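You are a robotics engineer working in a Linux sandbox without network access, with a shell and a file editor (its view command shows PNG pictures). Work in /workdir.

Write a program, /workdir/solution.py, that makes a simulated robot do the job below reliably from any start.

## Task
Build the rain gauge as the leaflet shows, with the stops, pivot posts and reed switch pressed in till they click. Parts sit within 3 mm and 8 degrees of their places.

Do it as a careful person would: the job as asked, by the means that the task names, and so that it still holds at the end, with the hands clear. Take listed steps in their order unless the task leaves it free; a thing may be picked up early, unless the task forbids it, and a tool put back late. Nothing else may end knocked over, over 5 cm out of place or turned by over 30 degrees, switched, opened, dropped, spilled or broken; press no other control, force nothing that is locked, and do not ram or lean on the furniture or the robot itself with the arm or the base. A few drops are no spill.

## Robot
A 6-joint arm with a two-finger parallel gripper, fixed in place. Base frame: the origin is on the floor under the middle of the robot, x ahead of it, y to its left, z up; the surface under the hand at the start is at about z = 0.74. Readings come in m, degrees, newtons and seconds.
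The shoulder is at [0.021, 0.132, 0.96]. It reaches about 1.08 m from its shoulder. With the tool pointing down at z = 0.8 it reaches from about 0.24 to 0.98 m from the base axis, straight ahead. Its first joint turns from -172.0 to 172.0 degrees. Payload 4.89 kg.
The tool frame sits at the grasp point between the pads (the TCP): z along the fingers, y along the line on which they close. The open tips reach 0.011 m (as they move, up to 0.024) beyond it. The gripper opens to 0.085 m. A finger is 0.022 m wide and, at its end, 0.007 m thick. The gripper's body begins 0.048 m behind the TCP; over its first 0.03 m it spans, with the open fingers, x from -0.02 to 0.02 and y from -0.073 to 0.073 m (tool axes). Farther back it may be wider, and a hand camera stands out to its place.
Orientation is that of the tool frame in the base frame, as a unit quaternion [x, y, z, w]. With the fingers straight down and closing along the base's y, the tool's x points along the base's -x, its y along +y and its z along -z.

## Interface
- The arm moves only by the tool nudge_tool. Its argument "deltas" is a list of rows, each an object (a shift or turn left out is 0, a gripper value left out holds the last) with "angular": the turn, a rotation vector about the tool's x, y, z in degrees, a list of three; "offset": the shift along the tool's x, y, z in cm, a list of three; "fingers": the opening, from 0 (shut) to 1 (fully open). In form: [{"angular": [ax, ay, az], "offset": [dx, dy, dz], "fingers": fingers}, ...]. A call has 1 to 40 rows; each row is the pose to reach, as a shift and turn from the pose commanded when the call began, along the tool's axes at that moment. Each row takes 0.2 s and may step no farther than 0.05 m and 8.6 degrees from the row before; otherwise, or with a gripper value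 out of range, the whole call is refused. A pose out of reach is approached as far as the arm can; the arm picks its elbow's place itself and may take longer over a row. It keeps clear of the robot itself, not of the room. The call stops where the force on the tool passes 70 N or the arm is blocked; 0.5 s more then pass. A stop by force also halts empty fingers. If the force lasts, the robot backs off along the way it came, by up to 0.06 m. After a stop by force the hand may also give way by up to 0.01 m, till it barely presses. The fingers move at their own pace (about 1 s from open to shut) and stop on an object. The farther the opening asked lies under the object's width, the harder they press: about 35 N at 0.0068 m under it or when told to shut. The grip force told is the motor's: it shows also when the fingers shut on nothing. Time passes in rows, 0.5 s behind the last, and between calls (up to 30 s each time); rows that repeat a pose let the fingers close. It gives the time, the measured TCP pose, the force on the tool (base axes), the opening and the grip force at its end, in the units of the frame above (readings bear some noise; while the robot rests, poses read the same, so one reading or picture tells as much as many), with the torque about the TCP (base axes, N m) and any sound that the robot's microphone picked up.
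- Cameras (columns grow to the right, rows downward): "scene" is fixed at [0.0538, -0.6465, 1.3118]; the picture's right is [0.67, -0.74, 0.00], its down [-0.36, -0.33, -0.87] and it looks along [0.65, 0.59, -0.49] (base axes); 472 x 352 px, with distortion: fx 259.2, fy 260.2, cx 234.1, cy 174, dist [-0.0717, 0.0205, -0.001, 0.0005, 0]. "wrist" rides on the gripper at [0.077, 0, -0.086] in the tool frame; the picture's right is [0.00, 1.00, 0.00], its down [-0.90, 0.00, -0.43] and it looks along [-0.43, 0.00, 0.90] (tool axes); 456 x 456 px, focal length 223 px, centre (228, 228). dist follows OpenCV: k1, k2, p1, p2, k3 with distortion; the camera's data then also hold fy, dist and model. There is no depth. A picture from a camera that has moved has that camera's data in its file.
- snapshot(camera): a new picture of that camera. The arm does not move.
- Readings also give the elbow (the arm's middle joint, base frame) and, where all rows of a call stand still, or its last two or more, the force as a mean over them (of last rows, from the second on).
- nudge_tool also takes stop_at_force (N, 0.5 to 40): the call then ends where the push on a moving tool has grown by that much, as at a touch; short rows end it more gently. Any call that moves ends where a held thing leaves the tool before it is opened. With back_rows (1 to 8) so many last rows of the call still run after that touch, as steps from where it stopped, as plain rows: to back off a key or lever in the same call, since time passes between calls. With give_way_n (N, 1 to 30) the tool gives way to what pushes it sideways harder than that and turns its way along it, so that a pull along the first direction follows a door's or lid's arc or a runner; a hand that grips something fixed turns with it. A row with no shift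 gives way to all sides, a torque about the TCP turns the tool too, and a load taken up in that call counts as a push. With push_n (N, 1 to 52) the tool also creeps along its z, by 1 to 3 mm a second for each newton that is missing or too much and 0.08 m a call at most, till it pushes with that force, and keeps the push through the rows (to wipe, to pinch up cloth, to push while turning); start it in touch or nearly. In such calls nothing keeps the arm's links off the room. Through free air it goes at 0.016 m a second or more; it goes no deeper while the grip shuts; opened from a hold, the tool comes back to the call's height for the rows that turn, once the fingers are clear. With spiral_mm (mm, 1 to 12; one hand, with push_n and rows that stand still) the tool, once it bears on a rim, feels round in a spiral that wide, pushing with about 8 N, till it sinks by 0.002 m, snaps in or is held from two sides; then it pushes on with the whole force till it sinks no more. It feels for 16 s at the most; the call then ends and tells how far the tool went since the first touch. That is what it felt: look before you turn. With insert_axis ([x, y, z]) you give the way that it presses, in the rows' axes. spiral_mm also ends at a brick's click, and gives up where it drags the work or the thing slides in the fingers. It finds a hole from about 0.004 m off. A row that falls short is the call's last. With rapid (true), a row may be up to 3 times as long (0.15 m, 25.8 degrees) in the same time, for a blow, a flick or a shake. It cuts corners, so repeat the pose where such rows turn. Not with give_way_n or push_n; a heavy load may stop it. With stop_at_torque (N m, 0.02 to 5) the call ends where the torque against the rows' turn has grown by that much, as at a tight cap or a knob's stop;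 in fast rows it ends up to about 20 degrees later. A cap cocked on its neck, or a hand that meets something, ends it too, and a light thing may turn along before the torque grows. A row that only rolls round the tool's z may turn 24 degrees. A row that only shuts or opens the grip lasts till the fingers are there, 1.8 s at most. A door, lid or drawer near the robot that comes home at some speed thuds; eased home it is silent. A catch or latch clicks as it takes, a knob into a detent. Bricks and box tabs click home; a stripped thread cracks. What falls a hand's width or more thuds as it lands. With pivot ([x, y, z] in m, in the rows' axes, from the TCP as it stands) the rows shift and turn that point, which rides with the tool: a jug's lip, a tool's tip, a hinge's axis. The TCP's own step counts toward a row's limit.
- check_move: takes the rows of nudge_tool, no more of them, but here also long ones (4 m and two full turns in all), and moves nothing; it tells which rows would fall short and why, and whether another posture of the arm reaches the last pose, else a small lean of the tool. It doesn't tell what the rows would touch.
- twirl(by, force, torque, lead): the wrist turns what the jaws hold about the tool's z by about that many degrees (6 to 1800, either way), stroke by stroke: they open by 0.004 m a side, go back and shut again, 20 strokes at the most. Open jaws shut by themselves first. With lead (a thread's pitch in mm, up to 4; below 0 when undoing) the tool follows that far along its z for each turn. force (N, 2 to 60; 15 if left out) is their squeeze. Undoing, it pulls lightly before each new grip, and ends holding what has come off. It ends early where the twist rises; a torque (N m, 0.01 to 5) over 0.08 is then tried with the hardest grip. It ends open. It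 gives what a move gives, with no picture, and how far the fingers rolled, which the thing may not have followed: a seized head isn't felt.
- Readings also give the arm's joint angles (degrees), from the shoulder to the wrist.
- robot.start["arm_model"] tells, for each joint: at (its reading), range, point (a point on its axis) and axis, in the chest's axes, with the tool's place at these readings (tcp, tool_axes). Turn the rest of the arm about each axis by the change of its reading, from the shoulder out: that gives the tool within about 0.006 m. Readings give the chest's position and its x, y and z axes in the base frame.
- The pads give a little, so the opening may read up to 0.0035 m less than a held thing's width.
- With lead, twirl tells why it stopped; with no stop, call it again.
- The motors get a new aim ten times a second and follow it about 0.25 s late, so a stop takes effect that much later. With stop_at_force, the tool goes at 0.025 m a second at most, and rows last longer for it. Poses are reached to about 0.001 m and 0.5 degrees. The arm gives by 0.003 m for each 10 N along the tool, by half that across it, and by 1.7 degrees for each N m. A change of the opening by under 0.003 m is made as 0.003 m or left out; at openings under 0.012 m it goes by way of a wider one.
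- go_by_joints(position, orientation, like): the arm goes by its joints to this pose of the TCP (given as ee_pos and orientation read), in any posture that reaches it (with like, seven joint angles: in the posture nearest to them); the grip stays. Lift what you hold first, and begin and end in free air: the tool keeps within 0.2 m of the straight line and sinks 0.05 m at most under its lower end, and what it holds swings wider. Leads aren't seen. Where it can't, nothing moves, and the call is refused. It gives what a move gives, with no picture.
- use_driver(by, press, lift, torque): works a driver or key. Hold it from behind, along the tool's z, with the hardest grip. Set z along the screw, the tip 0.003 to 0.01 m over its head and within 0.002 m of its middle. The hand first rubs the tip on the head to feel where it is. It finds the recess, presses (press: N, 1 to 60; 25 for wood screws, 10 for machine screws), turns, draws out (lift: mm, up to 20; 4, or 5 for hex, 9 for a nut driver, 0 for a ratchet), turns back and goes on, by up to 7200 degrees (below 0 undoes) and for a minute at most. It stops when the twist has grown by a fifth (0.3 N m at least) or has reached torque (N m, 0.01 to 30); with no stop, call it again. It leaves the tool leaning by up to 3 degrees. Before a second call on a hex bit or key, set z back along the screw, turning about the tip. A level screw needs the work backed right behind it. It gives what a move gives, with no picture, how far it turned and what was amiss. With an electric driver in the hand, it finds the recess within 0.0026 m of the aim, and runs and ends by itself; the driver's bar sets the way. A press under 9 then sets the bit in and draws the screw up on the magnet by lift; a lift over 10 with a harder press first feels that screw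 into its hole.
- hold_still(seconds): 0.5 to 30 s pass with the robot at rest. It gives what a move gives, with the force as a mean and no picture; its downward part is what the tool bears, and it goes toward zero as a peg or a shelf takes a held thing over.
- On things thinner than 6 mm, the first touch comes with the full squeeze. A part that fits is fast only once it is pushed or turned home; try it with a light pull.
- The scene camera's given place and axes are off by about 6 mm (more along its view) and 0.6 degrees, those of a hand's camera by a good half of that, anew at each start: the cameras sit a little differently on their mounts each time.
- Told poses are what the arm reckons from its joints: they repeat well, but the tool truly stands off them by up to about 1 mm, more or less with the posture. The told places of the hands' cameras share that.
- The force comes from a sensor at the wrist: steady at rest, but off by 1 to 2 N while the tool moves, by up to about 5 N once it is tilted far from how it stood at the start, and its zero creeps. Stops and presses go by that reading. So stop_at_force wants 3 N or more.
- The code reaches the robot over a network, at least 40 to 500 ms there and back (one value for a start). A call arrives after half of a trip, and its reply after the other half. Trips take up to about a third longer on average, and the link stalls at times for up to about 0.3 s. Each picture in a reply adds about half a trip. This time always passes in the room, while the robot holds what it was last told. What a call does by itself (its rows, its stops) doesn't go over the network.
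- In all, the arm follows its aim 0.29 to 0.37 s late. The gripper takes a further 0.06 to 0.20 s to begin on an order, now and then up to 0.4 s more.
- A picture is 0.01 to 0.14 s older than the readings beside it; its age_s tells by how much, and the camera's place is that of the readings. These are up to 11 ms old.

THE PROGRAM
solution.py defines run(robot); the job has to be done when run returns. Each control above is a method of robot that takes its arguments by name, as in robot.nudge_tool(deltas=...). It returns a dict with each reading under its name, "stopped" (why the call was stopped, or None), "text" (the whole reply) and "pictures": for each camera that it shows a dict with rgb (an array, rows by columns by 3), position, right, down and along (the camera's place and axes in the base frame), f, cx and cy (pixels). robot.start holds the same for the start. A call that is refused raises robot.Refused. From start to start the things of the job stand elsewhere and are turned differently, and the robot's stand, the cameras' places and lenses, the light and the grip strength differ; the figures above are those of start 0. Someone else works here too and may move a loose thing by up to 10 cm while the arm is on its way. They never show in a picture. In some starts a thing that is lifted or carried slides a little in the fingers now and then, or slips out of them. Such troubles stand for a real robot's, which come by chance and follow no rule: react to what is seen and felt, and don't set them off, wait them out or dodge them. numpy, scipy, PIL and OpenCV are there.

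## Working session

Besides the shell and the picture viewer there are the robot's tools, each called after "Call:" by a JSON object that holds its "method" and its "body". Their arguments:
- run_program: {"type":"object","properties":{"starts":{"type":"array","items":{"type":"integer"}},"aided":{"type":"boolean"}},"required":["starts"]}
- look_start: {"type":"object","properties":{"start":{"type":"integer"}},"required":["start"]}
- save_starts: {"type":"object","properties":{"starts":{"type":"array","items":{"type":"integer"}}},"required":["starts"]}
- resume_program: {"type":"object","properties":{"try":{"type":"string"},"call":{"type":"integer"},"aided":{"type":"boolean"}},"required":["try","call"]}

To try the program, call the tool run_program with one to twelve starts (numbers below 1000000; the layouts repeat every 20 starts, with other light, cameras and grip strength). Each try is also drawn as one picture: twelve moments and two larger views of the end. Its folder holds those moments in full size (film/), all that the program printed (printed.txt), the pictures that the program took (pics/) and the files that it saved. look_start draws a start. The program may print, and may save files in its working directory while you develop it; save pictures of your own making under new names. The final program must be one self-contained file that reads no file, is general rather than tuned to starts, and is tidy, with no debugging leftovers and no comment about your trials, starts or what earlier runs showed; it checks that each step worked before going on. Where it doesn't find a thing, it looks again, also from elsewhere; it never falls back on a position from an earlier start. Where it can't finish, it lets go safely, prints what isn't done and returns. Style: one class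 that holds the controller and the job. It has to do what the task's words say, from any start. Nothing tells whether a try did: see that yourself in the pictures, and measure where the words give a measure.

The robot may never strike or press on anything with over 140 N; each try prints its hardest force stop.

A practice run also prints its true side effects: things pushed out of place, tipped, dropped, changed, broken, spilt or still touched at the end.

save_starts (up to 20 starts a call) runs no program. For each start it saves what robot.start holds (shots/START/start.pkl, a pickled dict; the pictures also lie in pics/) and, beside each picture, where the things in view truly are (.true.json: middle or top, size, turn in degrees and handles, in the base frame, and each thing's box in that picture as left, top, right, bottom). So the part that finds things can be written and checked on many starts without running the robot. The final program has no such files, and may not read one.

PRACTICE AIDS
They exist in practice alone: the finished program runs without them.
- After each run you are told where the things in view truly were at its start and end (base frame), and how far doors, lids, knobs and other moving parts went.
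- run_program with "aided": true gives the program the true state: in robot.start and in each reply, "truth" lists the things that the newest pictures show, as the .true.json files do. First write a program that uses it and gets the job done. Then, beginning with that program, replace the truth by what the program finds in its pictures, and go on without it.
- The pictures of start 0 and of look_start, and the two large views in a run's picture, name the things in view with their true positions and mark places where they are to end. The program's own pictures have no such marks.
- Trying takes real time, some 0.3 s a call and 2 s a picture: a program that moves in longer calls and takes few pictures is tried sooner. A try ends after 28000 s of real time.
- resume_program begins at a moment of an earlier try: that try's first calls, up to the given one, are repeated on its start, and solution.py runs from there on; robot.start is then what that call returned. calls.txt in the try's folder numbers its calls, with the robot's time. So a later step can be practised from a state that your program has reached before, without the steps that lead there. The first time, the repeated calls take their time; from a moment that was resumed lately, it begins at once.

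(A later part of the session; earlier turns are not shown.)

```bash
cd /workdir; cat src/c_vision.py
```

```text
# ---------------------------------------------------------------- fitting shapes to pictures

def make_view(picture, tool, width, correction, white=None):
    """A picture of the wrist camera with its pose and the pixels that the hand leaves clear."""
    axes = Rotation.from_matrix(np.column_stack([picture[key] for key in ("right", "down", "along")]))
    told = pose(picture["position"], axes.as_matrix())
    view = SimpleNamespace(told=told, camera=told @ correction, f=picture["f"], white=white,
                           centre=np.array([picture["cx"], picture["cy"]]) - 0.5,
                           rgb=cv2.GaussianBlur(picture["rgb"].astype(np.float32), (0, 0), 0.5))
    hand = np.ones(view.rgb.shape[:2], np.uint8)
    hand[1:-1, 1:-1] = 0
    for corners in hand_pieces(width)[:-2]:
        pixels = np.clip(project(view, apply(tool, corners.reshape(-1, 3))), -5000, 5000)
        cv2.fillConvexPoly(hand, cv2.convexHull(np.rint(pixels).astype(np.int32)), 1)
    margin = 2 if correction[:3, 3].any() else 14
    view.clear = 1 - cv2.dilate(hand, np.ones((2 * margin + 1,) * 2, np.uint8))
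    if white is None:
        view.white = np.median(view.rgb[:len(hand) // 3].reshape(-1, 3), axis=0)
    return view


def hsv(view):
    """The picture's hues, saturations and values, with the table taken for grey."""
    return cv2.split(cv2.cvtColor(view.rgb * (0.7 / view.white), cv2.COLOR_RGB2HSV))


def project(view, points):
    local = (np.asarray(points) - view.camera[:3, 3]) @ view.camera[:3, :3]
    return view.centre + view.f * local[..., :2] / np.maximum(local[..., 2:], 1e-3)


def read_at(image, pixels):
    """Bilinear samples of an image at an array (rows, columns, 2) of pixel positions."""
    pixels = pixels.astype(np.float32)
    return cv2.remap(image, pixels[..., 0], pixels[..., 1], cv2.INTER_LINEAR)


def in_sight(view, points):
    """Which points fall on clear pixels of the picture."""
    if not len(points):
        return np.zeros(0, bool)
    return read_pixels(view.clear, project(view, points)) > 0.5


def read_pixels(image, pixels):
    index = np.clip(pixels + 0.5, 0, np.array(image.shape[1::-1]) - 1).astype(np.intp)
    return image[index[..., 1], index[..., 0]]


def hidden(shape, eye, points):
    """Which points the shape hides from the eye; all in the shape's frame."""
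    rays = shape.triangles - eye
    rays = rays[(shape.normals * rays[:, 0]).sum(1) < -1e-12]
    if not len(rays) or not len(points):
        return np.zeros(len(points), bool)
    dual = np.cross(np.roll(rays, 1, 1), np.roll(rays, 2, 1))
    dual = (dual / (dual[:, 0] * rays[:, 0]).sum(1)[:, None, None]).astype(np.float32).transpose(1, 0, 2)
    result = []
    for sight in np.array_split((points - eye).astype(np.float32), 1 + len(points) // 200):
        a, b, c = dual @ sight.T
        result.append(((a >= 0) & (b >= 0) & (c >= 0) & (a + b + c > 1.003)).any(0))
    return np.concatenate(result)


def outline(shape, eye, spacing, most=700):
    """Points on the edges and contours that the eye sees, and their directions, in the shape's frame."""
    start, end, left, right = shape.edges.transpose(1, 0, 2)
    sight = eye - start
    left, right = (left * sight).sum(1) > 0, (right * sight).sum(1) > 0
    index = np.flatnonzero((left != right) | (shape.sharp & left))
    along = end[index] - start[index]
    length = np.linalg.norm(np.cross(along, unit(sight[index])), axis=1)
    total = np.cumsum(length)
    spacing = max(spacing, total[-1] / most)
    marks = np.arange(spacing / 2, total[-1], spacing)
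    k = np.searchsorted(total, marks)
    points = end[index[k]] - along[k] * ((total[k] - marks) / length[k])[:, None]
    seen = ~hidden(shape, eye, points)
    return points[seen], unit(along[k][seen])


def covered(eye, points, covers):
    """Which points lie behind one of the covers, given as (shape, pose) pairs."""
    result = np.zeros(len(points), bool)
    rays = unit(points - eye)
    for shape, where in covers:
        near = np.linalg.norm(np.cross(where[:3, 3] - eye, rays), axis=1) < shape.radius
        if near.any():
            back = inverse(where)
            result[near] |= hidden(shape, apply(back, eye), apply(back, points[near]))
    return result


def seen_edges(shape, where, view, covers=(), spacing=1.5):
    """The outline of a shape that shows in a view past the covers, in the shape's frame."""
    eye = apply(inverse(where), view.camera[:3, 3])
    points, along = outline(shape, eye, spacing * np.linalg.norm(eye) / view.f)
    world = apply(where, points)
    seen = in_sight(view, world)
    seen[seen] = ~covered(view.camera[:3, 3], world[seen], covers)
    return points[seen], along[seen]


def share_seen(shape, where, view, covers):
    """How much of the shape lies in the picture and not behind the hand or a cover."""
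    points = apply(where, shape.points[::5])
    return (in_sight(view, points) & ~covered(view.camera[:3, 3], points, covers)).mean()


def edge_normals(view, points, along):
    pixels = project(view, points)
    tangent = unit(project(view, points + along * 1e-4) - pixels)
    return pixels, tangent[:, ::-1] * (1, -1)


def edge_offsets(view, points, along, reach):
    """For edge points: how far across the edge (pixels) the picture shows one, how strongly, and
    how that offset changes when the point moves."""
    pixels, normal = edge_normals(view, points, along)
    steps = np.arange(-np.ceil(2 * reach) - 1.5, np.ceil(2 * reach) + 1.75, 0.5)
    profile = read_at(view.rgb, pixels[:, None] + normal[:, None] * steps[:, None])
    slope = np.linalg.norm(profile[:, 2:] - profile[:, :-2], axis=2)
    before, middle, after = slope[:, :-2], slope[:, 1:-1], slope[:, 2:]
    bend = np.minimum(before - 2 * middle + after, -1e-6)
    offset = steps[2:-2] + 0.25 * (before - after) / bend
    contrast = middle / (profile.mean((1, 2))[:, None] + 30)
    strength = np.where((middle > before) & (middle >= after), contrast / (contrast + 0.15), 0)
    best = np.arange(len(points)), np.argmax(strength ** 2 * np.exp(-0.5 * (offset / reach) ** 2), 1)
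    local = (points - view.camera[:3, 3]) @ view.camera[:3, :3]
    lever = np.column_stack([normal, -(normal * local[:, :2]).sum(1) / local[:, 2]]) * view.f / local[:, 2:]
    strength = strength[best]
    return np.where(strength > 0, offset[best], 0), strength, lever @ view.camera[:3, :3].T


def edge_weights(offset, strength, reach):
    return strength ** 2 / (1 + (offset / (0.6 * reach)) ** 2) ** 2


def calibrate(shape, where, views, correction, reaches):
    """Fits the level shape's pose and the correction to the camera's mount to many views."""
    stiffness = np.diag([1e3, 1e3, 1e3, 1e12, 1e12, 1, 1e6, 1e6, 1e6, 3e5, 3e5, 3e5])
    for reach in reaches:
        for view in views:
            view.camera = view.told @ correction
        outlines = [seen_edges(shape, where, view) for view in views]
        for _ in range(3):
            mount = np.r_[np.zeros(6), correction[:3, 3], Rotation.from_matrix(correction[:3, :3]).as_rotvec()]
            matrix, vector = stiffness.copy(), -stiffness @ mount
            for view, (points, along) in zip(views, outlines):
                if len(points):
                    points, axes = apply(where, points), view.told[:3, :3]
                    offset, strength, lever = edge_offsets(view, points, along @ where[:3, :3].T, reach)
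                    slope = np.hstack([lever, np.cross(points - where[:3, 3], lever), -lever @ axes,
                                       -np.cross(points - view.camera[:3, 3], lever) @ axes])
                    weight = edge_weights(offset, strength, reach)
                    matrix += slope.T @ (slope * weight[:, None])
                    vector += slope.T @ (weight * offset)
            step = np.linalg.solve(matrix, vector)
            where, correction = twisted(where, step[:6]), twisted(correction, step[6:])
            for view in views:
                view.camera = view.told @ correction
    return where, correction


def fit(shape, where, views, reaches, covers=(), leeway=None):
    """Draws a shape's pose onto the edges in the views. The rows of leeway are the twists that are
    allowed, each of about its likely size."""
    if leeway is None:
        leeway = 6 * MM * np.diag([1] * 3 + [1.5 / shape.radius] * 3)
    leeway = np.array(leeway)
    damping = 2e5 * np.diag([1] * 3 + [shape.radius ** 2 / 2] * 3)
    used = np.zeros(len(leeway))
    for reach in reaches:
        outlines = [seen_edges(shape, where, view, covers) for view in views]
        for _ in range(3):
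            matrix, vector = damping.copy(), np.zeros(6)
            for view, (points, along) in zip(views, outlines):
                if len(points):
                    points = apply(where, points)
                    offset, strength, lever = edge_offsets(view, points, along @ where[:3, :3].T, reach)
                    slope = np.hstack([lever, np.cross(points - where[:3, 3], lever)])
                    weight = edge_weights(offset, strength, reach)
                    matrix += slope.T @ (slope * weight[:, None])
                    vector += slope.T @ (weight * offset)
            step = np.linalg.solve(leeway @ matrix @ leeway.T + 2 * np.eye(len(used)), leeway @ vector - 2 * used)
            where, used = twisted(where, step @ leeway), used + step
    return where


def level_leeway(shift, degrees):
    """Twists for fit: shifts in any direction, and a turn about the vertical."""
    return np.diag([shift] * 3 + [0, 0, np.radians(degrees)])[[0, 1, 2, 5]]


def sight_leeway(view, where, shift):
    """Twists for fit: shifts across the line of sight."""
    return shift * np.hstack([swing(Z, where[:3, 3] - view.camera[:3, 3]).T[:2], np.zeros((2, 3))])


def edge_support(shape, where, views, covers=()):
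    """For each point of the outline in sight, how well (0 to 1) the pictures show an edge there."""
    support = [np.zeros(0)]
    for view in views:
        points, along = seen_edges(shape, where, view, covers)
        if len(points):
            points, along = apply(where, points), along @ where[:3, :3].T
            offset, strength, _ = edge_offsets(view, points, along, 1)
            crosswise = np.cross(along, unit(points - view.camera[:3, 3]))
            noise = edge_offsets(view, points, crosswise, 1)[1]
            support.append(np.minimum(1, 2 * strength) * np.exp(-0.5 * (offset / 0.8) ** 2)
                           * np.clip(1.5 - noise / (strength + 1e-6), 0, 1))
    return np.concatenate(support)


def painted(view, colour):
    """How surely (0 to 1) each pixel has that colour."""
    low, high, least = colour
    hue, saturation, value = hsv(view)
    off = 180 - np.abs(180 - np.abs(hue - (low + high) / 2)) - (high - low) / 2
    return (np.clip(0.5 - off / 6, 0, 1) * np.clip(0.5 + (saturation - least) / 0.1, 0, 1)
            * np.clip(value / 0.06 - 1, 0, 1))


def silhouette(view, items):
    """The pixels that the (shape, pose) pairs fill."""
    mask = np.zeros(view.clear.shape, np.uint8)
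    for shape, where in items:
        eye = apply(inverse(where), view.camera[:3, 3])
        pixels = project(view, apply(where, shape.triangles[(shape.normals * (eye - shape.triangles[:, 0])).sum(1) > 0]))
        shown = (pixels.max(1) > 0).all(1) & (pixels.min(1) < len(mask)).all(1) & (np.abs(pixels).max((1, 2)) < 3000)
        for corners in np.rint(pixels[shown] * 8).astype(np.int32):
            cv2.fillConvexPoly(mask, corners, 1, shift=3)
    return mask


def edge_map(view, colour, blur):
    """For eight directions, how well (-30 to 70) each pixel serves as an edge across it."""
    image = view.rgb / (cv2.blur(view.rgb.mean(2), (9, 9))[..., None] + 30)
    if colour:
        image = np.dstack([0.4 * image, painted(view, colour)])
    image = cv2.GaussianBlur(image, (0, 0), blur)
    dx, dy = (cv2.Sobel(image, -1, k, 1 - k, scale=(0.3 + blur) / 8) for k in (1, 0))
    products = np.dstack([np.einsum("ijk,ijk->ij", a, b) for a, b in ((dx, dx), (dx, dy), (dy, dy))])
    a = np.arange(8, dtype=np.float32) * np.pi / 8
    slopes = np.sqrt(np.abs(products @ np.array([np.cos(a) ** 2, np.sin(2 * a), np.sin(a) ** 2])))
    contrast = np.maximum(slopes - np.roll(slopes, 4, 2), 0)
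    return np.rint((100 * contrast / (contrast + 0.06) - 30) * view.clear[..., None]).astype(np.int8)


def sweep(shape, rotations, spots, views, maps, relief, samples=60):
    """Rests the shape on the relief at all the spots, for each rotation; gives each rotation's best
    pose, the best first."""
    found = []
    for rotation in rotations:
        low = shape.points @ rotation.T
        low = low[np.argsort(low[:, 2])[:max(80, len(low) // 2)]][::1 + len(low) // 200]
        origins = np.column_stack([spots, np.zeros(len(spots))])
        origins[:, 2] = -gap(relief, origins[:, None] + low)
        middle, score = np.median(origins, axis=0), np.zeros(len(spots))
        for view, edges in zip(views, maps):
            eye = (view.camera[:3, 3] - middle) @ rotation
            points, along = outline(shape, eye, shape.radius * 10 / samples, 3 * samples)
            points = points @ rotation.T
            normal = edge_normals(view, middle + points, along @ rotation.T)[1]
            direction = np.rint(np.arctan2(normal[:, 1], normal[:, 0]) * 8 / np.pi).astype(int) % 8
            index = np.clip(project(view, origins[:, None] + points) + 0.5, 0, len(edges) - 1).astype(np.intp)
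            score += edges[index[..., 1], index[..., 0], direction].sum(1)
        found.append((score.max(), pose(origins[score.argmax()], rotation)))
    return sorted(found, key=lambda item: -item[0])


def spots_around(centre, radius, step):
    steps = np.arange(-(radius // step), radius // step + 1) * step
    offsets = np.dstack(np.meshgrid(steps, steps, indexing="ij")).reshape(-1, 2)
    return centre[:2] + offsets[np.linalg.norm(offsets, axis=1) <= radius + step / 2]
```

```bash
cd /workdir; cat src/d_find.py
```

```text
# ---------------------------------------------------------------- finding parts

SEARCH_ORDER = [SPIKE, BODY, FUNNEL, BUCKET, FILTER, POST, SWITCH, STOP, LEVEL, SCREEN]
CLEARLY = 1.22


def spot_base(view, table):
    """The base's pose in a view from high up, tried behind each red spot; None if it isn't there."""
    red = cv2.GaussianBlur(painted(view, SWITCH.colour) * view.clear, (0, 0), 2)
    maps, board, found = [edge_map(view, None, 0.8)], np.full(MAP_CELLS, table + 10 * MM, np.float32), []
    for row, column in np.argwhere((red == cv2.dilate(red, np.ones((15, 15)))) & (red > 0.08))[:30]:
        ray = view.camera[:3, :3] @ np.r_[((column, row) - view.centre) / view.f, 1]
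        socket = view.camera[:3, 3] + ray * (table + 25 * MM - view.camera[2, 3]) / min(ray[2], -0.1)
        for rotation in (turn(Z, angle) for angle in range(-48, 49, 4)):
            spots = spots_around(socket - rotation @ SWITCH.seats[0][:3, 3], 12 * MM, 2 * MM)
            found += sweep(BASE, [rotation], spots, [view], maps, board, 120)
    if found:
        where = fit(BASE, max(found, key=lambda item: item[0])[1], [view], (3, 2, 1), (), level_leeway(3 * MM, 3))
        if edge_support(BASE, where, [view]).mean() > 0.42 and share_seen(BASE, where, view, ()) > 0.8:
            return where
    return None


def is_large(kind):
    return kind.shape.radius > 45 * MM


def attitudes(kind, tilts, step):
    """Rotations of a part with its axis leaning by the given angles, about step degrees apart."""
    rolls = [0] if kind.is_round else np.arange(0, 180, step)
    return [turn(Z, yaw) @ turn(Y, tilt) @ turn(Z, roll) for tilt in tilts for roll in rolls
            for yaw in np.linspace(0, 360, max(1, round(360 * np.sin(np.radians(tilt)) / step)), endpoint=False)]


def resting_attitudes(kind):
    step = np.degrees(3 * MM / kind.shape.radius)
    if is_large(kind):
        return attitudes(kind, [0], step) + (attitudes(kind, [12, 25], 10) if kind.is_round else attitudes(kind, [8], 6))
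    lying = [turn(Z, yaw) @ turn(Y, 90) @ turn(Z, roll)
             for yaw in np.arange(0, 360, step) for roll in ([0] if kind.is_round else [0, 90])]
    return lying + attitudes(kind, [0, 180], step) * (kind is not SPIKE)


def best_views(views, point, count):
    """The nearest views that show the point, from different sides."""
    around = point + 10 * MM * np.array([X, -X, Y, -Y])
    seeing = [view for view in views if in_sight(view, around).sum() >= 3]
    return sorted(seeing, key=lambda view: np.linalg.norm(view.camera[:3, 3] - point))[:count]


def sides_of(point, views):
    """The directions from which the views see the point."""
    return [unit(view.camera[:3, 3] - point) for view in views]


def cue(view, kind):
    """How much each pixel looks as if it belonged to such a part."""
    if kind.colour:
        return painted(view, kind.colour)
    _, saturation, value = hsv(view)
    if kind is SCREEN:
        grey = np.log(view.rgb.mean(2) + 30)
        corners = np.sqrt(np.abs(cv2.cornerMinEigenVal(grey, 7)))
        return corners / (corners + 0.05) * np.clip((0.4 - cv2.blur(saturation, (7, 7))) / 0.15, 0, 1)
    return np.clip((0.45 - value) / 0.1, 0, 1) * np.clip((0.2 - saturation) / 0.08, 0, 1)


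def likely_spots(kind, views, relief, spots, known, count):
    """Those of the spots where the views agree best that such a part may lie."""
    if kind is BODY:
        return scan(kind, views, relief, spots)[:count]
    size = np.ptp(kind.shape.corners, axis=0).min() / 2
    points = np.column_stack([spots, np.zeros(len(spots))])
    points[:, 2] = cv2.medianBlur(relief, 5)[cells(points)] + size
    votes, weights = np.zeros(len(spots)), np.full(len(spots), 0.3)
    for view in views:
        distance = view.camera[2, 3] - points[:, 2].min()
        pixels = project(view, points)
        weight = read_pixels(view.clear, pixels) * (distance / np.linalg.norm(points - view.camera[:3, 3], axis=1)) ** 2
        explained = cv2.dilate(silhouette(view, known), np.ones((7, 7), np.uint8))
        if kind is FILTER or kind is SCREEN:
            explained |= cloth_pixels(view)
        unexplained = cue(view, kind) * view.clear * (1 - explained)
        blurred = cv2.GaussianBlur(unexplained, (0, 0), 0.6 * size * view.f / distance)
        votes += weight * read_pixels(blurred, pixels)
        weights += weight
    votes /= weights
    peaks = []
    while len(peaks) < count and votes.max() > 0.06:
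        peaks.append(points[votes.argmax()])
        votes[np.linalg.norm(spots - peaks[-1][:2], axis=1) < 1.3 * kind.shape.radius] = 0
    return peaks


def scan(kind, views, relief, spots):
    """Tries a standing part all over the spots that are low enough, patch by patch; gives the best places first."""
    maps = {id(view): edge_map(view, kind.colour, 2.5) + 20 * view.clear[..., None].astype(np.int8) for view in views}
    low = widened(relief, 30) < relief.min() + 40 * MM
    rotations, found, peaks = [np.eye(3)] + [turn(axis, 8) for axis in (X, Y, -X, -Y)], [], []
    for centre in np.unique(np.rint(spots / (70 * MM)), axis=0) * 70 * MM:
        chosen = best_views(views, np.r_[centre, relief.min() + 60 * MM], 4)
        patch = spots_around(centre, 50 * MM, 5 * MM)
        if chosen and low[cells(patch)].any():
            found.append(sweep(kind.shape, rotations, patch[low[cells(patch)]], chosen,
                               [maps[id(view)] for view in chosen], relief, 120)[0])
    for _, where in sorted(found, key=lambda item: -item[0]):
        if all(np.linalg.norm(where[:3, 3] - peak) > 40 * MM for peak in peaks):
            peaks.append(where[:3, 3])
    return peaks


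def cloth_pixels(view):
    """The pixels of any large, strongly coloured thing."""
    coloured = cv2.morphologyEx((hsv(view)[1] > 0.45).astype(np.uint8), cv2.MORPH_CLOSE, np.ones((5, 5)))
    cloth = cv2.morphologyEx(coloured, cv2.MORPH_OPEN, np.ones((33, 33)))
    for _ in range(30):
        cloth = cv2.dilate(cloth, np.ones((3, 3))) & coloured
    return cv2.dilate(cloth, np.ones((7, 7)))


def cloth_relief(views, base):
    """A relief of the table with whatever large, strongly coloured thing lies on it beside the board."""
    step, table = 10, base[2, 3] + TABLE
    grid = np.mgrid[:MAP_CELLS[0]:step, :MAP_CELLS[1]:step, 5:160:step].transpose(1, 2, 3, 0) * MM
    points = grid + np.r_[MAP_CORNER + step * MM / 2, table]
    seen, missed = np.zeros((2, *grid.shape[:3]))
    for view in views:
        pixels = project(view, points)
        clear = read_pixels(view.clear, pixels)
        seen += clear
        missed += clear * (1 - read_pixels(cloth_pixels(view), pixels))
    filled = missed <= 0.1 * seen
    x, y, _ = np.abs(apply(inverse(base), points[:, :, 0]) - (40 * MM, 0, 0)).transpose(2, 0, 1)
    filled[..., 0] &= (seen[..., 0] >= 2) & ((x > 0.17) | (y > 0.37))
    height = ndimage.grey_closing(np.cumprod(filled, axis=2).sum(2), 3) * step * MM
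    return np.kron(table + height, np.ones((step, step))).astype(np.float32)


def cloth_sightlines(ground, base):
    """Lines (point, direction) that rise from the near edge of any cloth by the board's ends, slanting over it."""
    lines = []
    spots = np.array([(x, y, 0) for y in np.arange(0.37, 0.5, 0.01) for x in np.arange(-0.3, 0.15, 0.01)])
    for side in SIDES:
        points = apply(base, spots * (1, side, 1))
        heap = points[ground[cells(points)] > ground.min() + 60 * MM]
        if len(heap) > 10:
            slants = [base[:3, :3] @ (x, side * y, 1) for x, y in ((-0.7, 0.45), (-0.2, 0.7), (0.3, 0.5))]
            lines += [(heap[:10].mean(0) + 0.15 * slant, unit(slant)) for slant in slants]
    return lines


def colour_overlap(kind, where, views, covers):
    """The share that the part's silhouette and the patch of its colour have in common."""
    common = total = 1e-6
    for view in views:
        inside = silhouette(view, [(kind.coloured, where)])
        rows, columns = np.nonzero(cv2.dilate(inside, np.ones((11, 11), np.uint8)) * view.clear)
        rays = np.column_stack([(np.column_stack([columns, rows]) - view.centre) / view.f, np.ones(len(rows))])
        points = apply(view.camera, rays * apply(inverse(view.camera), where[:3, 3])[2])
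        seen = ~covered(view.camera[:3, 3], points, covers)
        paint, inside = painted(view, kind.colour)[rows, columns][seen], inside[rows, columns][seen]
        common += np.minimum(paint, inside).sum()
        total += np.maximum(paint, inside).sum()
    return common / total if total > 30 else 0


def upturned(where):
    return where @ pose(rotation=turn(X, 180))


def mark_shown(kind, where, views):
    """From -1 to 1: whether the end that the pose calls the top is blank or marked; 0 if it isn't seen."""
    dark, light, least = kind.mark
    a = np.arange(24) * np.pi / 12
    circles = apply(where, np.array([[(r * np.cos(b), r * np.sin(b), 7) for b in a] for r in (dark, light)]) * MM)
    total, weights = 0, 0.1
    for view in views:
        weight = unit(view.camera[:3, 3] - where[:3, 3]) @ where[:3, 2] - 0.3
        if weight > 0 and in_sight(view, circles[1]).all():
            inner, outer = np.median(read_at(view.rgb, project(view, circles)).mean(2), axis=1)
            total += weight * np.clip((1 - inner / outer) / least - 1, -1, 1)
            weights += weight
    return total / weights


def right_way_up(kind, where, views):
    """From -1 to 1: whether the marks say that the pose has the part's two ends swapped, or right."""
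    return np.clip(mark_shown(kind, where, views) - mark_shown(kind, upturned(where), views), -1, 1)


def by_the_ears(where, views, covers):
    """Of the body's turns in which its spike sockets look alike, the one in which its ears show best."""
    turns = [where @ pose(rotation=turn(Z, angle)) for angle in (0, 60, -60)]
    return max(turns, key=lambda turned: (edge_support(BODY_EARS, turned, views, [*covers, (BODY.shape, turned)]) - 0.3).sum())


def likeness(kind, where, views, covers):
    """How well the views show such a part at that pose; from 1 on it counts as seen."""
    support = edge_support(kind.shape, where, views, covers)
    edges = support.sum() / (len(support) + 30)
    if kind.colour:
        return (edges + colour_overlap(kind, where, views, covers)) / (0.95 if is_large(kind) else 1.1)
    if kind.mark:
        edges += 0.15 * max(0, mark_shown(kind, where, views))
    return edges / (0.33 if kind is SPIKE and where[2, 2] > 0.99 else 0.45)


def refine(kind, where, views, covers, reaches):
    """Fits a part's pose; one that comes out nearly square to the table is set square."""
    where = fit(kind.shape, where, views, reaches, covers)
    if kind.mark and right_way_up(kind, where, views) < -0.2:
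        where = fit(kind.shape, upturned(where), views, reaches[-2:], covers)
    if kind is BODY:
        where = by_the_ears(where, views, covers)
    up = where[2, :3]
    square = np.sign(up) * (np.abs(up) == np.abs(up).max())
    if kind.is_round and abs(up[2]) < 0.7:
        square = unit(up * (1, 1, 0))
    if np.radians(angle_between(up, square)) * kind.shape.radius < 1.5 * MM:
        where = pose(where[:3, 3], where[:3, :3] @ swing(square, up))
        where = fit(kind.shape, where, views, (1,), covers, level_leeway(3 * MM, 10))
    return where


def rests_on(relief, kind, where):
    """Whether a part at that pose neither floats over the relief nor is sunk into it."""
    points = apply(where, kind.shape.points)
    gaps = points[:, 2] - relief[cells(points)]
    return gaps.min() < 4 * MM and (gaps < -2.5 * MM).mean() < 0.15


def surfaced(relief, kind, where):
    """The pose raised by the little that the part seems to be sunk into what it lies on."""
    sunk = -gap(cv2.erode(relief, np.ones((5, 5))), apply(where, kind.shape.points))
    return shifted(where, sunk * Z) if 0 < sunk < 1.5 * MM else where


def jolted(kind, where, share):
    """The pose shifted along and turned about each of the part's axes by that share of its radius, and upturned."""
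    steps = share * np.diag([kind.shape.radius] * 3 + [1, 1, 1])[:5 if kind.is_round else 6]
    return [where @ twisted(pose(), side * step) for step in steps for side in SIDES] + [upturned(where)]


def locate(kind, centre, radius, views, relief, covers, guesses=()):
    """The likeliest pose of a part near centre and its likeness; guesses are poses known to be possible."""
    large = is_large(kind)
    maps = [edge_map(view, kind.colour, 1.8 if large else 0.8) for view in views]
    spots = spots_around(centre, radius, max(radius / 9, (3.5 if large else 1.5) * MM))
    reaches = (5, 3, 2, 1) if large else (2.5, 1.5, 1)
    step = 10 if kind is SPIKE or kind is FUNNEL else 22.5

    def judged(start):
        where = refine(kind, start, views, covers, reaches)
        return likeness(kind, where, views, covers) - 0.3 * (not rests_on(relief, kind, where)), where

    def best():
        return max(results, key=lambda result: result[0])

    results = [(-1, None)]
    for guess in guesses:
        where = refine(kind, guess, views, covers, reaches)
        if distance_between(where, guess) < 3 * MM:
            results.append((likeness(kind, where, views, covers) + 0.06, where))
    for rotations in (resting_attitudes(kind), attitudes(kind, np.arange(step, 180, step), step)):
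        if best()[0] < CLEARLY:
            starts = []
            for _, where in sweep(kind.shape, rotations, spots, views, maps, relief, 120 if large else 60)[:40]:
                if len(starts) < 6 and not any(alike(kind, where, other) for other in starts):
                    starts.append(where)
            results += map(judged, starts)
    for share in (0.25, 0.1, 0.1):
        if 0.6 < best()[0] < CLEARLY:
            results += map(judged, jolted(kind, best()[1], share))
    return best()


def misfit(kind, a, b):
    """The distance and the angle between two poses of a part, its symmetry allowed for."""
    angle = angle_between(a[:3, 2], b[:3, 2])
    if not kind.is_round:
        angle = max(angle, 90 - abs(90 - angle_between(a[:3, 0], b[:3, 0])))
    return distance_between(a, b), angle


def is_seated(kind, where, seat):
    """Whether a part at that pose sits in the seat; one that clicks is guided by it and may still stand proud."""
    distance, angle = misfit(kind, where, shifted(seat, np.clip(where[2, 3] - seat[2, 3], 0, 2 * kind.proud) * Z))
    return distance < (3 if kind.proud else 2) * MM and angle < (9 if kind.proud else 5)


def alike(kind, a, b):
    distance, angle = misfit(kind, a, b)
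    return distance + np.radians(angle) * kind.shape.radius < 6 * MM
```

```bash
cd /workdir; cat src/e_plan.py; cat dev/make.sh dev/hooks.py dev/replay.py dev/inside.py
```

```text
# ---------------------------------------------------------------- planning

DOWN = np.diag([-1.0, 1, -1])
STRETCH_RANGE = 0.2, 0.795
ROLL_LIMIT = 166
HEADROOM = 0.57
WRIST_RADIUS = 55 * MM
HOVER = 30 * MM
RELEASE = 7 * MM


def make_room(relief, shunned):
    """The relief, grown by the margins that the pads, the hand and the wrist keep, and poses to stay away from."""
    return SimpleNamespace(relief=relief, pads=widened(relief, 1), roomy=widened(relief, 3), hand=widened(relief, 6),
                           wrist=widened(relief, round(WRIST_RADIUS / MM)), ceiling=relief.min() + HEADROOM,
                           shunned=list(shunned))


def arm_clearance(room, tool):
    """How far the wrist stands over everything; far below zero where the arm can't or shouldn't go."""
    stretch, roll, wrist = arm_posture(tool)
    if (not STRETCH_RANGE[0] < stretch < STRETCH_RANGE[1] or abs(roll) > ROLL_LIMIT or wrist[0, 2] > room.ceiling
            or any(distance_between(tool, other) < 20 * MM and turn_between(tool, other) < 14 for other in room.shunned)):
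        return -1
    return gap(room.wrist, wrist) - WRIST_RADIUS


def clearance(room, tool, width, pad_relief=None):
    """How far the hand and the wrist stand over everything."""
    pads, rest = hand_points(round(width / MM) * MM)
    return min(gap(room.pads if pad_relief is None else pad_relief, apply(tool, pads)),
               gap(room.hand, apply(tool, rest)) - 3 * MM, arm_clearance(room, tool))


def lean_of(rotations):
    """How far, in degrees, tools with these rotations lean from pointing straight down."""
    return np.degrees(np.arccos(np.clip(-rotations[..., 2, 2], -1, 1)))


def way_out(tool):
    """The direction nearest to straight up in which open fingers slide off a part."""
    return unit(Z - tool[2, 1] * tool[:3, 1])


def pad_places(faces, slant):
    """For a hand that slants about its closing line: the tool's possible positions in the part's frame,
    and for each a cost that grows as the pads cover less of the faces and reach less far down them."""
    axes = turn(Y, slant) @ DOWN
    middle = Z * (faces.low + faces.high) / 2
    face = np.array([(x, 0, z) for x in np.unique(np.linspace(-faces.depth, faces.depth, 7))
                     for z in np.linspace(faces.low, faces.high, 17)]) - middle
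    face = (face @ axes)[:, ::2]
    aside, beyond = np.mgrid[-14:14.5:1, -8:16:1].reshape(2, -1, 1) * MM
    touched = (np.abs(face[:, 0] + aside) < PAD_HALF_WIDTH - 0.4 * MM) & (face[:, 1] < beyond - 0.4 * MM)
    depth = (touched * (beyond - face[:, 1])).max(1)
    share = touched / np.maximum(touched.sum(1, keepdims=True), 1)
    length = np.sqrt(12 * np.abs(share @ face ** 2 - (share @ face) ** 2).sum(1))
    cost = 1 - length / length.max() + 0.5 * (1 - touched.mean(1)) + (15 * np.abs(aside) + 10 * beyond)[:, 0]
    cost += np.clip(1 - depth / (5.5 * MM), 0, 1)
    positions = middle - aside * axes[:, 0] - (tip_reach(faces.width) - beyond) * axes[:, 2]
    firm = (length > 4.5 * MM) & (depth > 2.9 * MM)
    return positions[firm], cost[firm]


def fouls_fingers(kind, hold, width, opening):
    """Whether something of the part other than the gripped faces is in the hand's way."""
    x, y, z = apply(inverse(hold), kind.shape.points).T
    x, y, tip = np.abs(x), np.abs(y), tip_reach(width)
    pads = (x < PAD_HALF_WIDTH + MM) & (z < tip + 1.5 * MM) & (y > width / 2 + 1.6 * MM) & (y < opening / 2 + 14 * MM)
    return (pads | (x < 24 * MM) & (y < 50 * MM) & (z < -45 * MM)).any()


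def spins(kind, where):
    """All poses in which the part looks the same as at the given one; a round part's first has its y level."""
    if kind.is_round:
        where = where @ pose(rotation=turn(Z, np.degrees(np.arctan2(where[2, 1], where[2, 0]))))
    return [where @ pose(rotation=turn(Z, angle)) for angle in range(0, 360, 15 if kind.is_round else 180)]


def lean_costs(poses, rotation, limit):
    """For a hand turned thus on a part at each of the poses: a cost for its lean and for a slanting closing line."""
    axes = poses[:, :3, :3] @ rotation
    return np.where(lean_of(axes) < 61, (lean_of(axes) / limit) ** 2 + 1.5 * np.abs(axes[:, 2, 1]), np.inf)


def stance_costs(room, poses, costs, rotation, origins, width, opening, now):
    """Costs, by pose of the part and by place of the tool on it; infinite where the tips or the arm have no room."""
    tips = np.array(list(product(np.linspace(-1, 1, 6) * PAD_HALF_WIDTH,
                                 [s * y for s in SIDES for y in (width / 2, opening / 2 + 7.5 * MM)], [tip_reach(width)])))
    result = np.full((len(poses), len(origins)), np.inf)
    for k in np.flatnonzero(np.isfinite(costs)):
        tool = poses[k] @ pose(origins.mean(0), rotation)
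        if arm_clearance(room, tool) > -10 * MM:
            points = apply(poses[k], origins)[:, None] + tips @ tool[:3, :3].T
            roll = arm_posture(tool)[1]
            cramped = np.clip(1 - gap(room.roomy, points) / (2 * MM), 0, 1)
            cost = costs[k] + 0.3 * cramped + (abs(roll) + abs(roll - now)) / 2000
            result[k] = np.where(gap(room.pads, points) > 0.8 * MM, cost, np.inf)
    return result


def first_free(room, poses, costs, hold, width, opening, rise):
    """The cheapest of the part's poses at which the whole hand has room, open, shut and risen: (cost, index)."""
    for k in np.argsort(costs)[:np.isfinite(costs).sum()]:
        tool = poses[k] @ hold
        if (clearance(room, tool, opening) > 0.5 * MM and clearance(room, tool, width) > 0.5 * MM
                and clearance(room, shifted(tool, rise * way_out(tool)), opening) > 0):
            return costs[k], k
    return np.inf, None


def plan_transfer(kind, where, targets, room, now):
    """The best way to take the part and set it down at one of the target poses, or None."""
    sources, targets, roll_now = np.array(spins(kind, where)), np.array(targets), arm_posture(now)[1]
    holds = []
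    for faces, slant in product(kind.grips, range(-175, 181, 5)):
        for bearing, side in product(faces.bearings, SIDES[:2 if faces.radius else 1]):
            rotation = turn(Z, bearing - 90) @ turn(Y, slant) @ DOWN
            take, put = lean_costs(sources, rotation, 75), lean_costs(targets, rotation, 45)
            for spare, extra in zip((16, 8) if faces.radius else (9, 5), (0, 0.4)):
                holds.append((take.min() + put.min() + extra, extra, faces, slant, bearing, side,
                              faces.width + spare * MM, take, put))
    best = SimpleNamespace(cost=np.inf)
    for bound, extra, faces, slant, bearing, side, opening, take, put in sorted(holds, key=lambda hold: hold[0]):
        if bound + 0.15 >= best.cost:
            break
        about, width = turn(Z, bearing - 90), faces.width
        rotation = about @ turn(Y, slant) @ DOWN
        origins, own = pad_places(faces, slant)
        origins = (origins + side * faces.radius * Y) @ about.T
        take = stance_costs(room, sources, take, rotation, origins, width, opening, roll_now)
        put = stance_costs(room, targets, put, rotation, origins, width, width + RELEASE, 0)
        bounds = own + extra + take.min(0) + put.min(0)
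        for n in np.argsort(bounds)[:40]:
            hold = pose(origins[n], rotation)
            if bounds[n] < best.cost and not fouls_fingers(kind, hold, width, opening):
                take_cost, source = first_free(room, sources, take[:, n], hold, width, opening, HOVER)
                if source is not None:
                    put_cost, target = first_free(room, targets, put[:, n], hold, width, width + RELEASE, kind.entry + HOVER)
                    cost = own[n] + extra + take_cost + put_cost
                    if cost < best.cost:
                        best = SimpleNamespace(cost=cost, hold=hold, width=width, opening=opening,
                                               source=sources[source], target=target)
    return best if best.cost < np.inf else None


def leaning_directions(*leans):
    return [-Z] + [turn(Z, bearing) @ turn(Y, lean) @ -Z for lean in leans for bearing in range(0, 360, 45)]


def pinches(kind, where, axes):
    """Ways to close a hand with these axes on whatever the part offers: (cost, pose of the tool, width)."""
    xs, ys, zs = (kind.shape.points @ where[:3, :3].T @ axes).T
    for aside, tips in product(np.arange(-12, 13, 3) * MM, zs.max() - np.arange(1.5, 30, 2) * MM):
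        touched = (np.abs(xs - aside) < PAD_HALF_WIDTH) & (zs < tips)
        x, y, firm = xs[touched], ys[touched], ys[touched & (zs < tips - 2 * MM)]
        if len(firm) > 0.25 * len(ys) and np.ptp(firm) > np.ptp(y) - 0.3 * MM and tips - zs.min() < PAD_LENGTH:
            width, ends = np.ptp(y), [x[y > y.max() - 0.5 * MM], x[y < y.min() + 0.5 * MM]]
            skew = max(0, ends[0].min() - ends[1].max(), ends[1].min() - ends[0].max()) / max(width, MM)
            origin = where[:3, 3] + axes @ (aside, (y.max() + y.min()) / 2, tips - tip_reach(width))
            yield 3 * skew + 1 - touched.mean(), pose(origin, axes), width


def plan_pinch(kind, where, room):
    """Any grip from above that gets the part out of a corner, the hand leaning no more than it must; or None."""
    for down in leaning_directions(20, 40):
        turns = [tool_pose(where[:3, 3], down, roll)[:3, :3] for roll in range(-130, 131, 10)]
        options = [option for axes in turns if abs(axes[2, 1]) < 0.2 for option in pinches(kind, where, axes)]
        for _, tool, width in sorted(options, key=lambda option: option[0]):
            for opening in (width + 9 * MM, width + 5 * MM):
                if opening < OPENING and all(clearance(room, tool, gape) > 0.5 * MM for gape in (opening, width)):
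                    return SimpleNamespace(hold=inverse(where) @ tool, width=None, opening=opening, source=where)
    return None


def handy_attitudes(kind):
    """Rotations to set a part down in, the handiest first: standing if it can, else lying."""
    bearings = (60, -105, 30, 90, -120, 0, -30, 150, -150)
    standing = [turn(Z, bearing) for bearing in ((0,) if kind.is_round else (0, 90, 45, -45))]
    lying = [turn(Z, bearing) @ turn(Y, 90) @ turn(Z, roll)
             for bearing in bearings for roll in ((0,) if kind.is_round else (0, 90))]
    if is_large(kind):
        return standing
    return standing * bool(kind.mark or kind is FILTER) + lying


def resting(kind, spot, rotation):
    """The pose in which a part, turned thus, touches the table over the spot."""
    return pose(spot - (kind.shape.corners @ rotation[2]).min() * Z, rotation)


def releases(kind, spot, rotation):
    """Poses in which a part may be let go, to rest over the spot turned thus; a squat one settles from a tilt."""
    poses = spins(kind, resting(kind, spot, rotation))
    if kind.mark:
        downhill = np.cross(Z, rotation[:, 2])
        for axis in [downhill] if rotation[2, 2] < 0.5 else [turn(Z, bearing) @ X for bearing in range(0, 360, 30)]:
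            poses += spins(kind, resting(kind, spot, turn(axis, 20) @ rotation))[::12]
    return poses


def stages(kind, spot, targets, room, now):
    """Rotations to set a part down in on its way to the targets: first those from which one more move
    gets it there, then those that take two, then three."""
    rotations = handy_attitudes(kind)
    for _ in range(3):
        nearer, farther = [], []
        for rotation in rotations:
            sources = (resting(kind, spot, turn(Z, error) @ rotation) for error in (-10, 10))
            if targets and all(plan_transfer(kind, source, targets, room, now) for source in sources):
                nearer += releases(kind, spot, rotation)
                yield rotation
            else:
                farther.append(rotation)
        rotations, targets = farther, nearer


def free_spot(kind, room, base):
    """The point on the table before the board that has most room round it."""
    table = room.relief.min()
    freedom = cv2.distanceTransform((room.relief < table + 2 * MM).astype(np.uint8), cv2.DIST_L2, 3) * MM
    spots = apply(base, [(x, y, TABLE) for x in (-0.18, -0.2, -0.23, -0.26) for y in np.arange(-0.2, 0.21, 0.02)])
    enough = kind.shape.radius + 45 * MM
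    merit = np.minimum(freedom[cells(spots)], enough) - 0.02 * np.linalg.norm(spots - base[:3, 3], axis=1)
    if freedom[cells(spots[merit.argmax()])] < kind.shape.radius + 10 * MM:
        raise RuntimeError(f"there is no room to set the {kind.name} down")
    return spots[merit.argmax()]


def crossing(start, goal, height):
    """Poses from over the start to over the goal at that height or more, the last joint within its range."""
    ends = [np.r_[end[:2, 3], max(end[2, 3], height), end[:3, 2], arm_posture(end)[1]] for end in (start, goal)]
    change = np.abs(ends[1] - ends[0])
    count = int(max(np.linalg.norm(change[:3]) / 0.02, change[6] / 6, angle_between(start[:3, 2], goal[:3, 2]) / 5)) + 1
    return [tool_pose(state[:3], state[3:6], state[6]) for state in np.linspace(*ends, count + 1)]


def plan_route(room, start, goal, width, load):
    """The lowest free crossing from start to goal with the load's points in the hand, or None."""
    lowest = min(start[2, 3], goal[2, 3])
    for height in np.arange(lowest, room.ceiling, 0.012):
        path = crossing(start, goal, height)
        if all(clearance(room, tool, width, room.hand) > 12 * MM
               and gap(room.hand, apply(tool, load)) > 15 * MM for tool in path[1:-1]):
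            return path
    return None


def sight_is_free(room, eye, point):
    ray = point + (eye - point) * np.linspace(0.08, 1, 120)[:, None]
    return gap(room.relief, ray) > 0


def plan_view(room, now, point, distance, avoid=(), prefer=None):
    """A free pose of the tool, near the present one, from which the camera sees the point from about
    that far: not from the directions to avoid, and if it can from the preferred one. Else None."""
    options = []
    roll_now = arm_posture(now)[1]
    for down, roll in product(leaning_directions(18, 36), roll_now + np.arange(-330, 331, 30)):
        if abs(roll) < ROLL_LIMIT - 10:
            axes = tool_pose(point - 0.1 * down, down, roll)[:3, :3]
            for aside, further in product((0, 0.3, -0.3), (1, 1.3, 1.7)):
                back = -axes @ unit(np.array([-0.3, aside, 1]))
                cost = (angle_between(down, -Z) / 40 + abs(roll - roll_now) / 120 + abs(roll) / 400 + abs(aside)
                        + 3 * (further - 1) + sum(max(0, 32 - angle_between(back, other)) / 6 for other in avoid)
                        + (0 if prefer is None else angle_between(back, prefer) / 12))
                options.append((cost, point + back * distance * further, axes))
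    for _, eye, axes in sorted(options, key=lambda option: option[0]):
        tool = pose(eye - axes @ LENS, axes)
        if clearance(room, tool, OPENING, room.hand) > 10 * MM and sight_is_free(room, eye, point):
            return tool
    return None
#!/bin/bash
# usage: make.sh [extra files...]   (no args: clean solution)
cd /workdir; cat src/*.py "$@" > solution.py; python3 -m py_compile solution.py && wc -l solution.py; rm -rf __pycache__


# ======== development hooks
import time as _time, pickle as _pickle
_G = GaugeBuilder
_LOG = []
def _mm(v): return '(' + ','.join('%.1f' % x for x in np.asarray(v) * 1000) + ')'
def _rel(self, W): return _mm(apply(inverse(self.base), W[:3, 3])) + ' t%.0f' % angle_between(W[:3, 2], Z)
import builtins as _b
_DBG = open('debug.txt', 'w')
def print(*a):
    _b.print(*a); _b.print('>>>', *a, file=_DBG, flush=True)
def _say(self, *a): _b.print('[%d %.0fs c%.0f]' % (self._calls, self.reading.get('time', 0), _time.process_time()), *a, file=_DBG, flush=True)
_G._calls = 0
def _wrap(name, after=None, before=None):
    old = getattr(_G, name)
    def new(self, *a, **k):
        b = before(self, *a, **k) if before else None
        r = old(self, *a, **k)
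        if after: after(self, r, b, *a, **k)
        return r
    setattr(_G, name, new)
def _send(self, r, b, path, opening=None, **k):
    rd = self.reading
    extra = {x: rd[x] for x in rd if not x.startswith(('joints allow', 'stopped in')) and x not in ('stops so far', 'stopped', 'text', 'time', 'ee_pos', 'orientation', 'ft_force', 'torque', 'gripper_width', 'gripper_force', 'joint angles', 'elbow', 'mean force', 'truth', 'pictures', 'chest position', 'chest axes')}
    if k and k.get('stop_at_force') != 10 or rd['stopped'] or extra:
        _say(self, '   send', {x: k[x] for x in k if x != 'insert_axis'}, 'left', _mm(path[-1][:3, 3] - self.tool[:3, 3]), 'F', np.round(rd['ft_force'], 1), 'w%.1f' % (rd['gripper_width'] * 1e3), (rd['stopped'] or '').replace('the force on the tool changed by as much as was asked', 'TOUCH')[:90].split(';')[0], extra or '')
def _count(self, *a, **k): self._calls += 1
_wrap('send', _send, _count)
_mv = make_view
_RAW = open('raw.pkl', 'wb')
def make_view(picture, *a):
    v = _mv(picture, *a); _pickle.dump(picture['rgb'], _RAW); _RAW.flush(); return v
def _look(self, v, b):
    self._calls += 1; v.n = len(_LOG); v.tool = self.tool; v.width = self.width
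    _LOG.append(dict(told=v.told, camera=v.camera, f=v.f, centre=v.centre, tool=self.tool, width=self.width, white=v.white, items=[], base=self.base, call=self._calls,
                     things=[(t.kind.name, t.pose, t.seat) for t in self.things], held=self.held and (self.held.thing.kind.name, self.held.hold)))
_wrap('look', _look)
def _stock(self, r, b):
    _say(self, 'base', _mm(self.base[:3, 3]), 'corr', _mm(self.correction[:3, 3]))
    _say(self, ' | '.join('%s %s %.2f' % (t.kind.name, _rel(self, t.pose), t.likeness) for t in self.things if t.kind is not SPIKE), [round(t.likeness, 2) for t in self.of_kind(SPIKE)])
_wrap('take_stock', _stock)
_LO = []
_wrap('look_over', lambda self, r, b, t, e: _LO.append(r))
def _insp(self, views, b, t):
    views = _LO[-1]; del _LO[:]
    _say(self, 'inspect', t.kind.name, _rel(self, t.pose), '%.2f' % t.likeness, 'moved', _mm(t.pose[:3, 3] - b[:3, 3]), 'views', [v.n for v in views])
    for v in views: _LOG[v.n]['items'].append((t.kind.name, t.pose))
_wrap('inspect', _insp, lambda self, t: t.pose)
def _pickb(self, t, p):
    g = p.source @ p.hold
    z = apply(inverse(p.hold), t.kind.shape.points); z = z[(np.abs(z[:, 0]) < 0.011) & (np.abs(z[:, 1]) < p.opening / 2)]
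    _say(self, 'pick', t.kind.name, 'lean %.0f roll %.0f cost %.1f open %.0f depth %.1f' % (lean_of(g[:3, :3]), arm_posture(g)[1], getattr(p, 'cost', -1), p.opening * 1e3, 24.3 - z[:, 2].min() * 1e3))
def _pick(self, r, b, t, p): _say(self, '  held w%.1f' % (self.held.width * 1e3), 'view', len(_LOG) - 1)
_wrap('pick', _pick, _pickb)
def _mh(self, r, b, v):
    d = inverse(self.held.hold); o = inverse(b); W = self.tool @ d
    _LOG[v.n]['items'].append((self.held.thing.kind.name, W))
    _say(self, '  hold change (tool)', _mm(d[:3, 3] - o[:3, 3]), '%.1fdeg' % angle_between(d[:3, 2], o[:3, 2]), 'like %.2f' % likeness(self.held.thing.kind, W, [v], ()), 'view', v.n)
_wrap('measure_hold', _mh, lambda self, v: self.held.hold)
def _mho(self, r, b, kind, v):
    _say(self, '  host off', _mm(apply(r, self.base[:3, 3]) - self.base[:3, 3]))
    if kind.host == 'base': _LOG[v.n]['items'].append(('sockets', r @ self.base))
_wrap('measure_host', _mho)
_wrap('set_fingers', lambda self, r, b, o: o == 0 and _say(self, '   send shut w%.1f g%.0f' % (self.reading['gripper_width'] * 1e3, self.reading['gripper_force']), 'at', _rel(self, self.tool), self.reading['stopped'] or ''))
_wrap('recover', None, lambda self: _say(self, '  recover: w%.1f' % (self.reading['gripper_width'] * 1e3), 'at', self.base is not None and _rel(self, self.tool), self.reading['stopped'] or '', self.reading.get('stops so far', '')))
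_wrap('recheck', lambda self, r, b, kinds: _say(self, 'recheck, views to', len(_LOG) - 1))
_wrap('let_go', None, lambda self: _say(self, '  let go at', _rel(self, self.tool @ inverse(self.held.hold))))
_wrap('seek', lambda self, r, b, kind, near=None: _say(self, 'seek', kind.name, [(_rel(self, t.pose), round(t.likeness, 2)) for t in self.of_kind(kind)]))
_STATES = {}
def _checkpoint(self, kind):
    _STATES[self._calls] = dict(base=self.base.tolist(), correction=self.correction.tolist(), white=self.white.tolist(), clicked=self.clicked,
        things=[(t.kind.name, t.pose.tolist(), t.seat, float(t.likeness)) for t in self.things], cloth=_CLOTH[-1], step=kind.name)
_wrap('fit_part', None, _checkpoint)
_CLOTH = []
_cr = cloth_relief
def cloth_relief(views, base):
    r = _cr(views, base); _CLOTH.append(r[::10, ::10].copy()); return r
_RESUME = None
def _restore(self):
    import zlib, base64
    st = _RESUME; K = {k.name: k for k in SEARCH_ORDER}
    self.base, self.correction, self.white, self.clicked = np.array(st['base']), np.array(st['correction']), np.array(st['white'], np.float32), st['clicked']
    cloth = np.frombuffer(zlib.decompress(base64.b64decode(st['cloth'])), np.float32).reshape(120, 170); _CLOTH.append(cloth)
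    self.ground = np.kron(cloth, np.ones((10, 10))).astype(np.float32)
    for name, where, seat, like in st['things']:
        self.things.append(make_thing(K[name], np.array(where), like)); self.things[-1].seat = seat
    self._calls = st['call']
def run(robot):
    if _RESUME: _G.take_stock = _restore
    g = _G(robot)
    try:
        g.build()
    finally:
        import resource; _say(g, 'end', resource.getrusage(resource.RUSAGE_SELF).ru_maxrss >> 10, 'MB')
        _pickle.dump(_LOG, open('log.pkl', 'wb')); _pickle.dump(_STATES, open('states.pkl', 'wb'))
import sys,time; sys.path.insert(0,'/workdir/dev')
from vis import *
use()
KIND={k.name:k for k in LEAFLET_STEPS}
SHAPE={k.name:k.shape for k in LEAFLET_STEPS}; SHAPE['sockets']=SOCKETS
def log(run):
    L=pickle.load(open(glob.glob(f'/workdir/runs/{run}*/log.pkl')[0],'rb'))
    if 'raw' not in L[0]:
        f=open(glob.glob(f'/workdir/runs/{run}*/raw.pkl')[0],'rb')
        for e in L: e['raw']=pickle.load(f)
    return L
def view_of(e,corr=None):
    t=e['told']; corr=inverse(t)@e['camera'] if corr is None else corr
    pic=dict(rgb=e['raw'],position=t[:3,3],right=t[:3,0],down=t[:3,1],along=t[:3,2],f=e['f'],cx=e['centre'][0]+.5,cy=e['centre'][1]+.5)
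    v=make_view(pic,e['tool'],e['width'],corr,e['white']); v.raw=e['raw']; return v
def builder(L,n,nsurvey=19):
    g=GaugeBuilder(SimpleNamespace(start={})); e=L[n]; g.base=e['base']; g.correction=inverse(e['told'])@e['camera']; g.white=e['white']
    g.reading=dict(ee_pos=e['tool'][:3,3],orientation=Rotation.from_matrix(e['tool'][:3,:3]).as_quat(),gripper_width=e['width'])
    g.survey_views=[view_of(x,g.correction) for x in L[:nsurvey]]
    g.ground=raise_relief(cloth_relief(g.survey_views,g.base),[(s,g.base) for s in (BOARD,NESTS,LEAFLET)])
    g.things=[SimpleNamespace(kind=KIND[k],pose=p,seat=s,likeness=1,tries=0,snaps=0) for k,p,s in e['things']]
    return g
def draw(view,items,P,r,s):
    u,v=np.round(np.clip(project(view,P),r,455-r))
    im=cv2.getRectSubPix(np.ascontiguousarray(view.raw),(2*r+1,2*r+1),(float(u),float(v)))
    im=cv2.resize(im,None,fx=s,fy=s,interpolation=cv2.INTER_CUBIC)
    for shape,where in items:
        p,_=seen_edges(shape,where,view,spacing=1.5)
        if len(p):
          for q in (project(view,apply(where,p))-[u-r,v-r]+0.5)*s-0.5:
            cv2.circle(im,(int(round(q[0])),int(round(q[1]))),0 if s<5 else 1,(0,255,0) ,-1)
    return im[::-1,::-1].copy()
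def show(run,ns,r=50,s=3,cols=4,overlay=True):
    L=log(run); ims=[]
    for n in ns:
        e=L[n]; v=view_of(e); items=[(SHAPE[k],p) for k,p in e['items']]
        P=items[0][1][:3,3] if items else apply(e['tool'],[0,0,0.04])
        im=draw(v,items if overlay else [],P,r,s); cv2.putText(im,str(n),(2,12),0,0.45,(255,0,0),1); ims.append(im)
    montage(ims,cols,'/workdir/pics/m.png')
def mm(v): return (np.asarray(v)*1000).round(1)
def state(run,call):
    S=pickle.load(open(glob.glob(f'/workdir/runs/{run}*/states.pkl')[0],'rb')); return S[max(c for c in S if c<=call)]
def builder2(run,n):
    L=log(run); e=L[n]; g=GaugeBuilder(SimpleNamespace(start={})); g.base=e['base']; g.correction=inverse(e['told'])@e['camera']; g.white=e['white']
    g.reading=dict(ee_pos=e['tool'][:3,3],orientation=Rotation.from_matrix(e['tool'][:3,:3]).as_quat(),gripper_width=e['width'])
    S=pickle.load(open(glob.glob(f'/workdir/runs/{run}*/states.pkl')[0],'rb')); cloth=S[min(S)]['cloth']
    g.ground=np.kron(cloth,np.ones((10,10))).astype(np.float32)
    for k,p,s in e['things']: g.things.append(make_thing(KIND[k],p,1)); g.things[-1].seat=s
    return g,L
def rel(g,W): return mm(apply(inverse(g.base),W[:3,3])), round(angle_between(W[:3,2],Z))
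def nearest(g,name,p): return min((t for t in g.things if t.kind.name==name),key=lambda t:np.linalg.norm(apply(inverse(g.base),t.pose[:3,3])[:2]*1000-p))
# inside.py prefix : picture of the inner parts (last check before the body) and after the body is on; clicks
import sys,re; sys.path.insert(0,'/workdir/dev'); from replay import *
ims=[]
for d in sorted(glob.glob(f'/workdir/runs/{sys.argv[1]}*'),key=lambda d:int(d.split('start')[1])):
    name=d.split('/')[-1]; T=open(d+'/debug.txt').read()
    L=pickle.load(open(d+'/log.pkl','rb')); f=open(d+'/raw.pkl','rb')
    for e in L: e['raw']=pickle.load(f)
    rc=[int(x) for x in re.findall(r'recheck, views to (\d+)',T)]
    n=[r for r in rc if not any(k=='body' and s is not None for k,p,s in L[r]['things'])][-1]
    print(name,'snaps',T.count("'snap'"),'other sounds',[x for x in re.findall(r"'heard': '([^']*)'",T) if x!='snap'])
    v=view_of(L[n-1]); im=draw(v,[],L[n]['base'][:3,3]+[0,0,0.01],100,1.7); cv2.putText(im,name[4:],(2,12),0,0.45,(255,0,0),1); ims.append(im)
montage(ims,4,'/workdir/pics/m.png')
```

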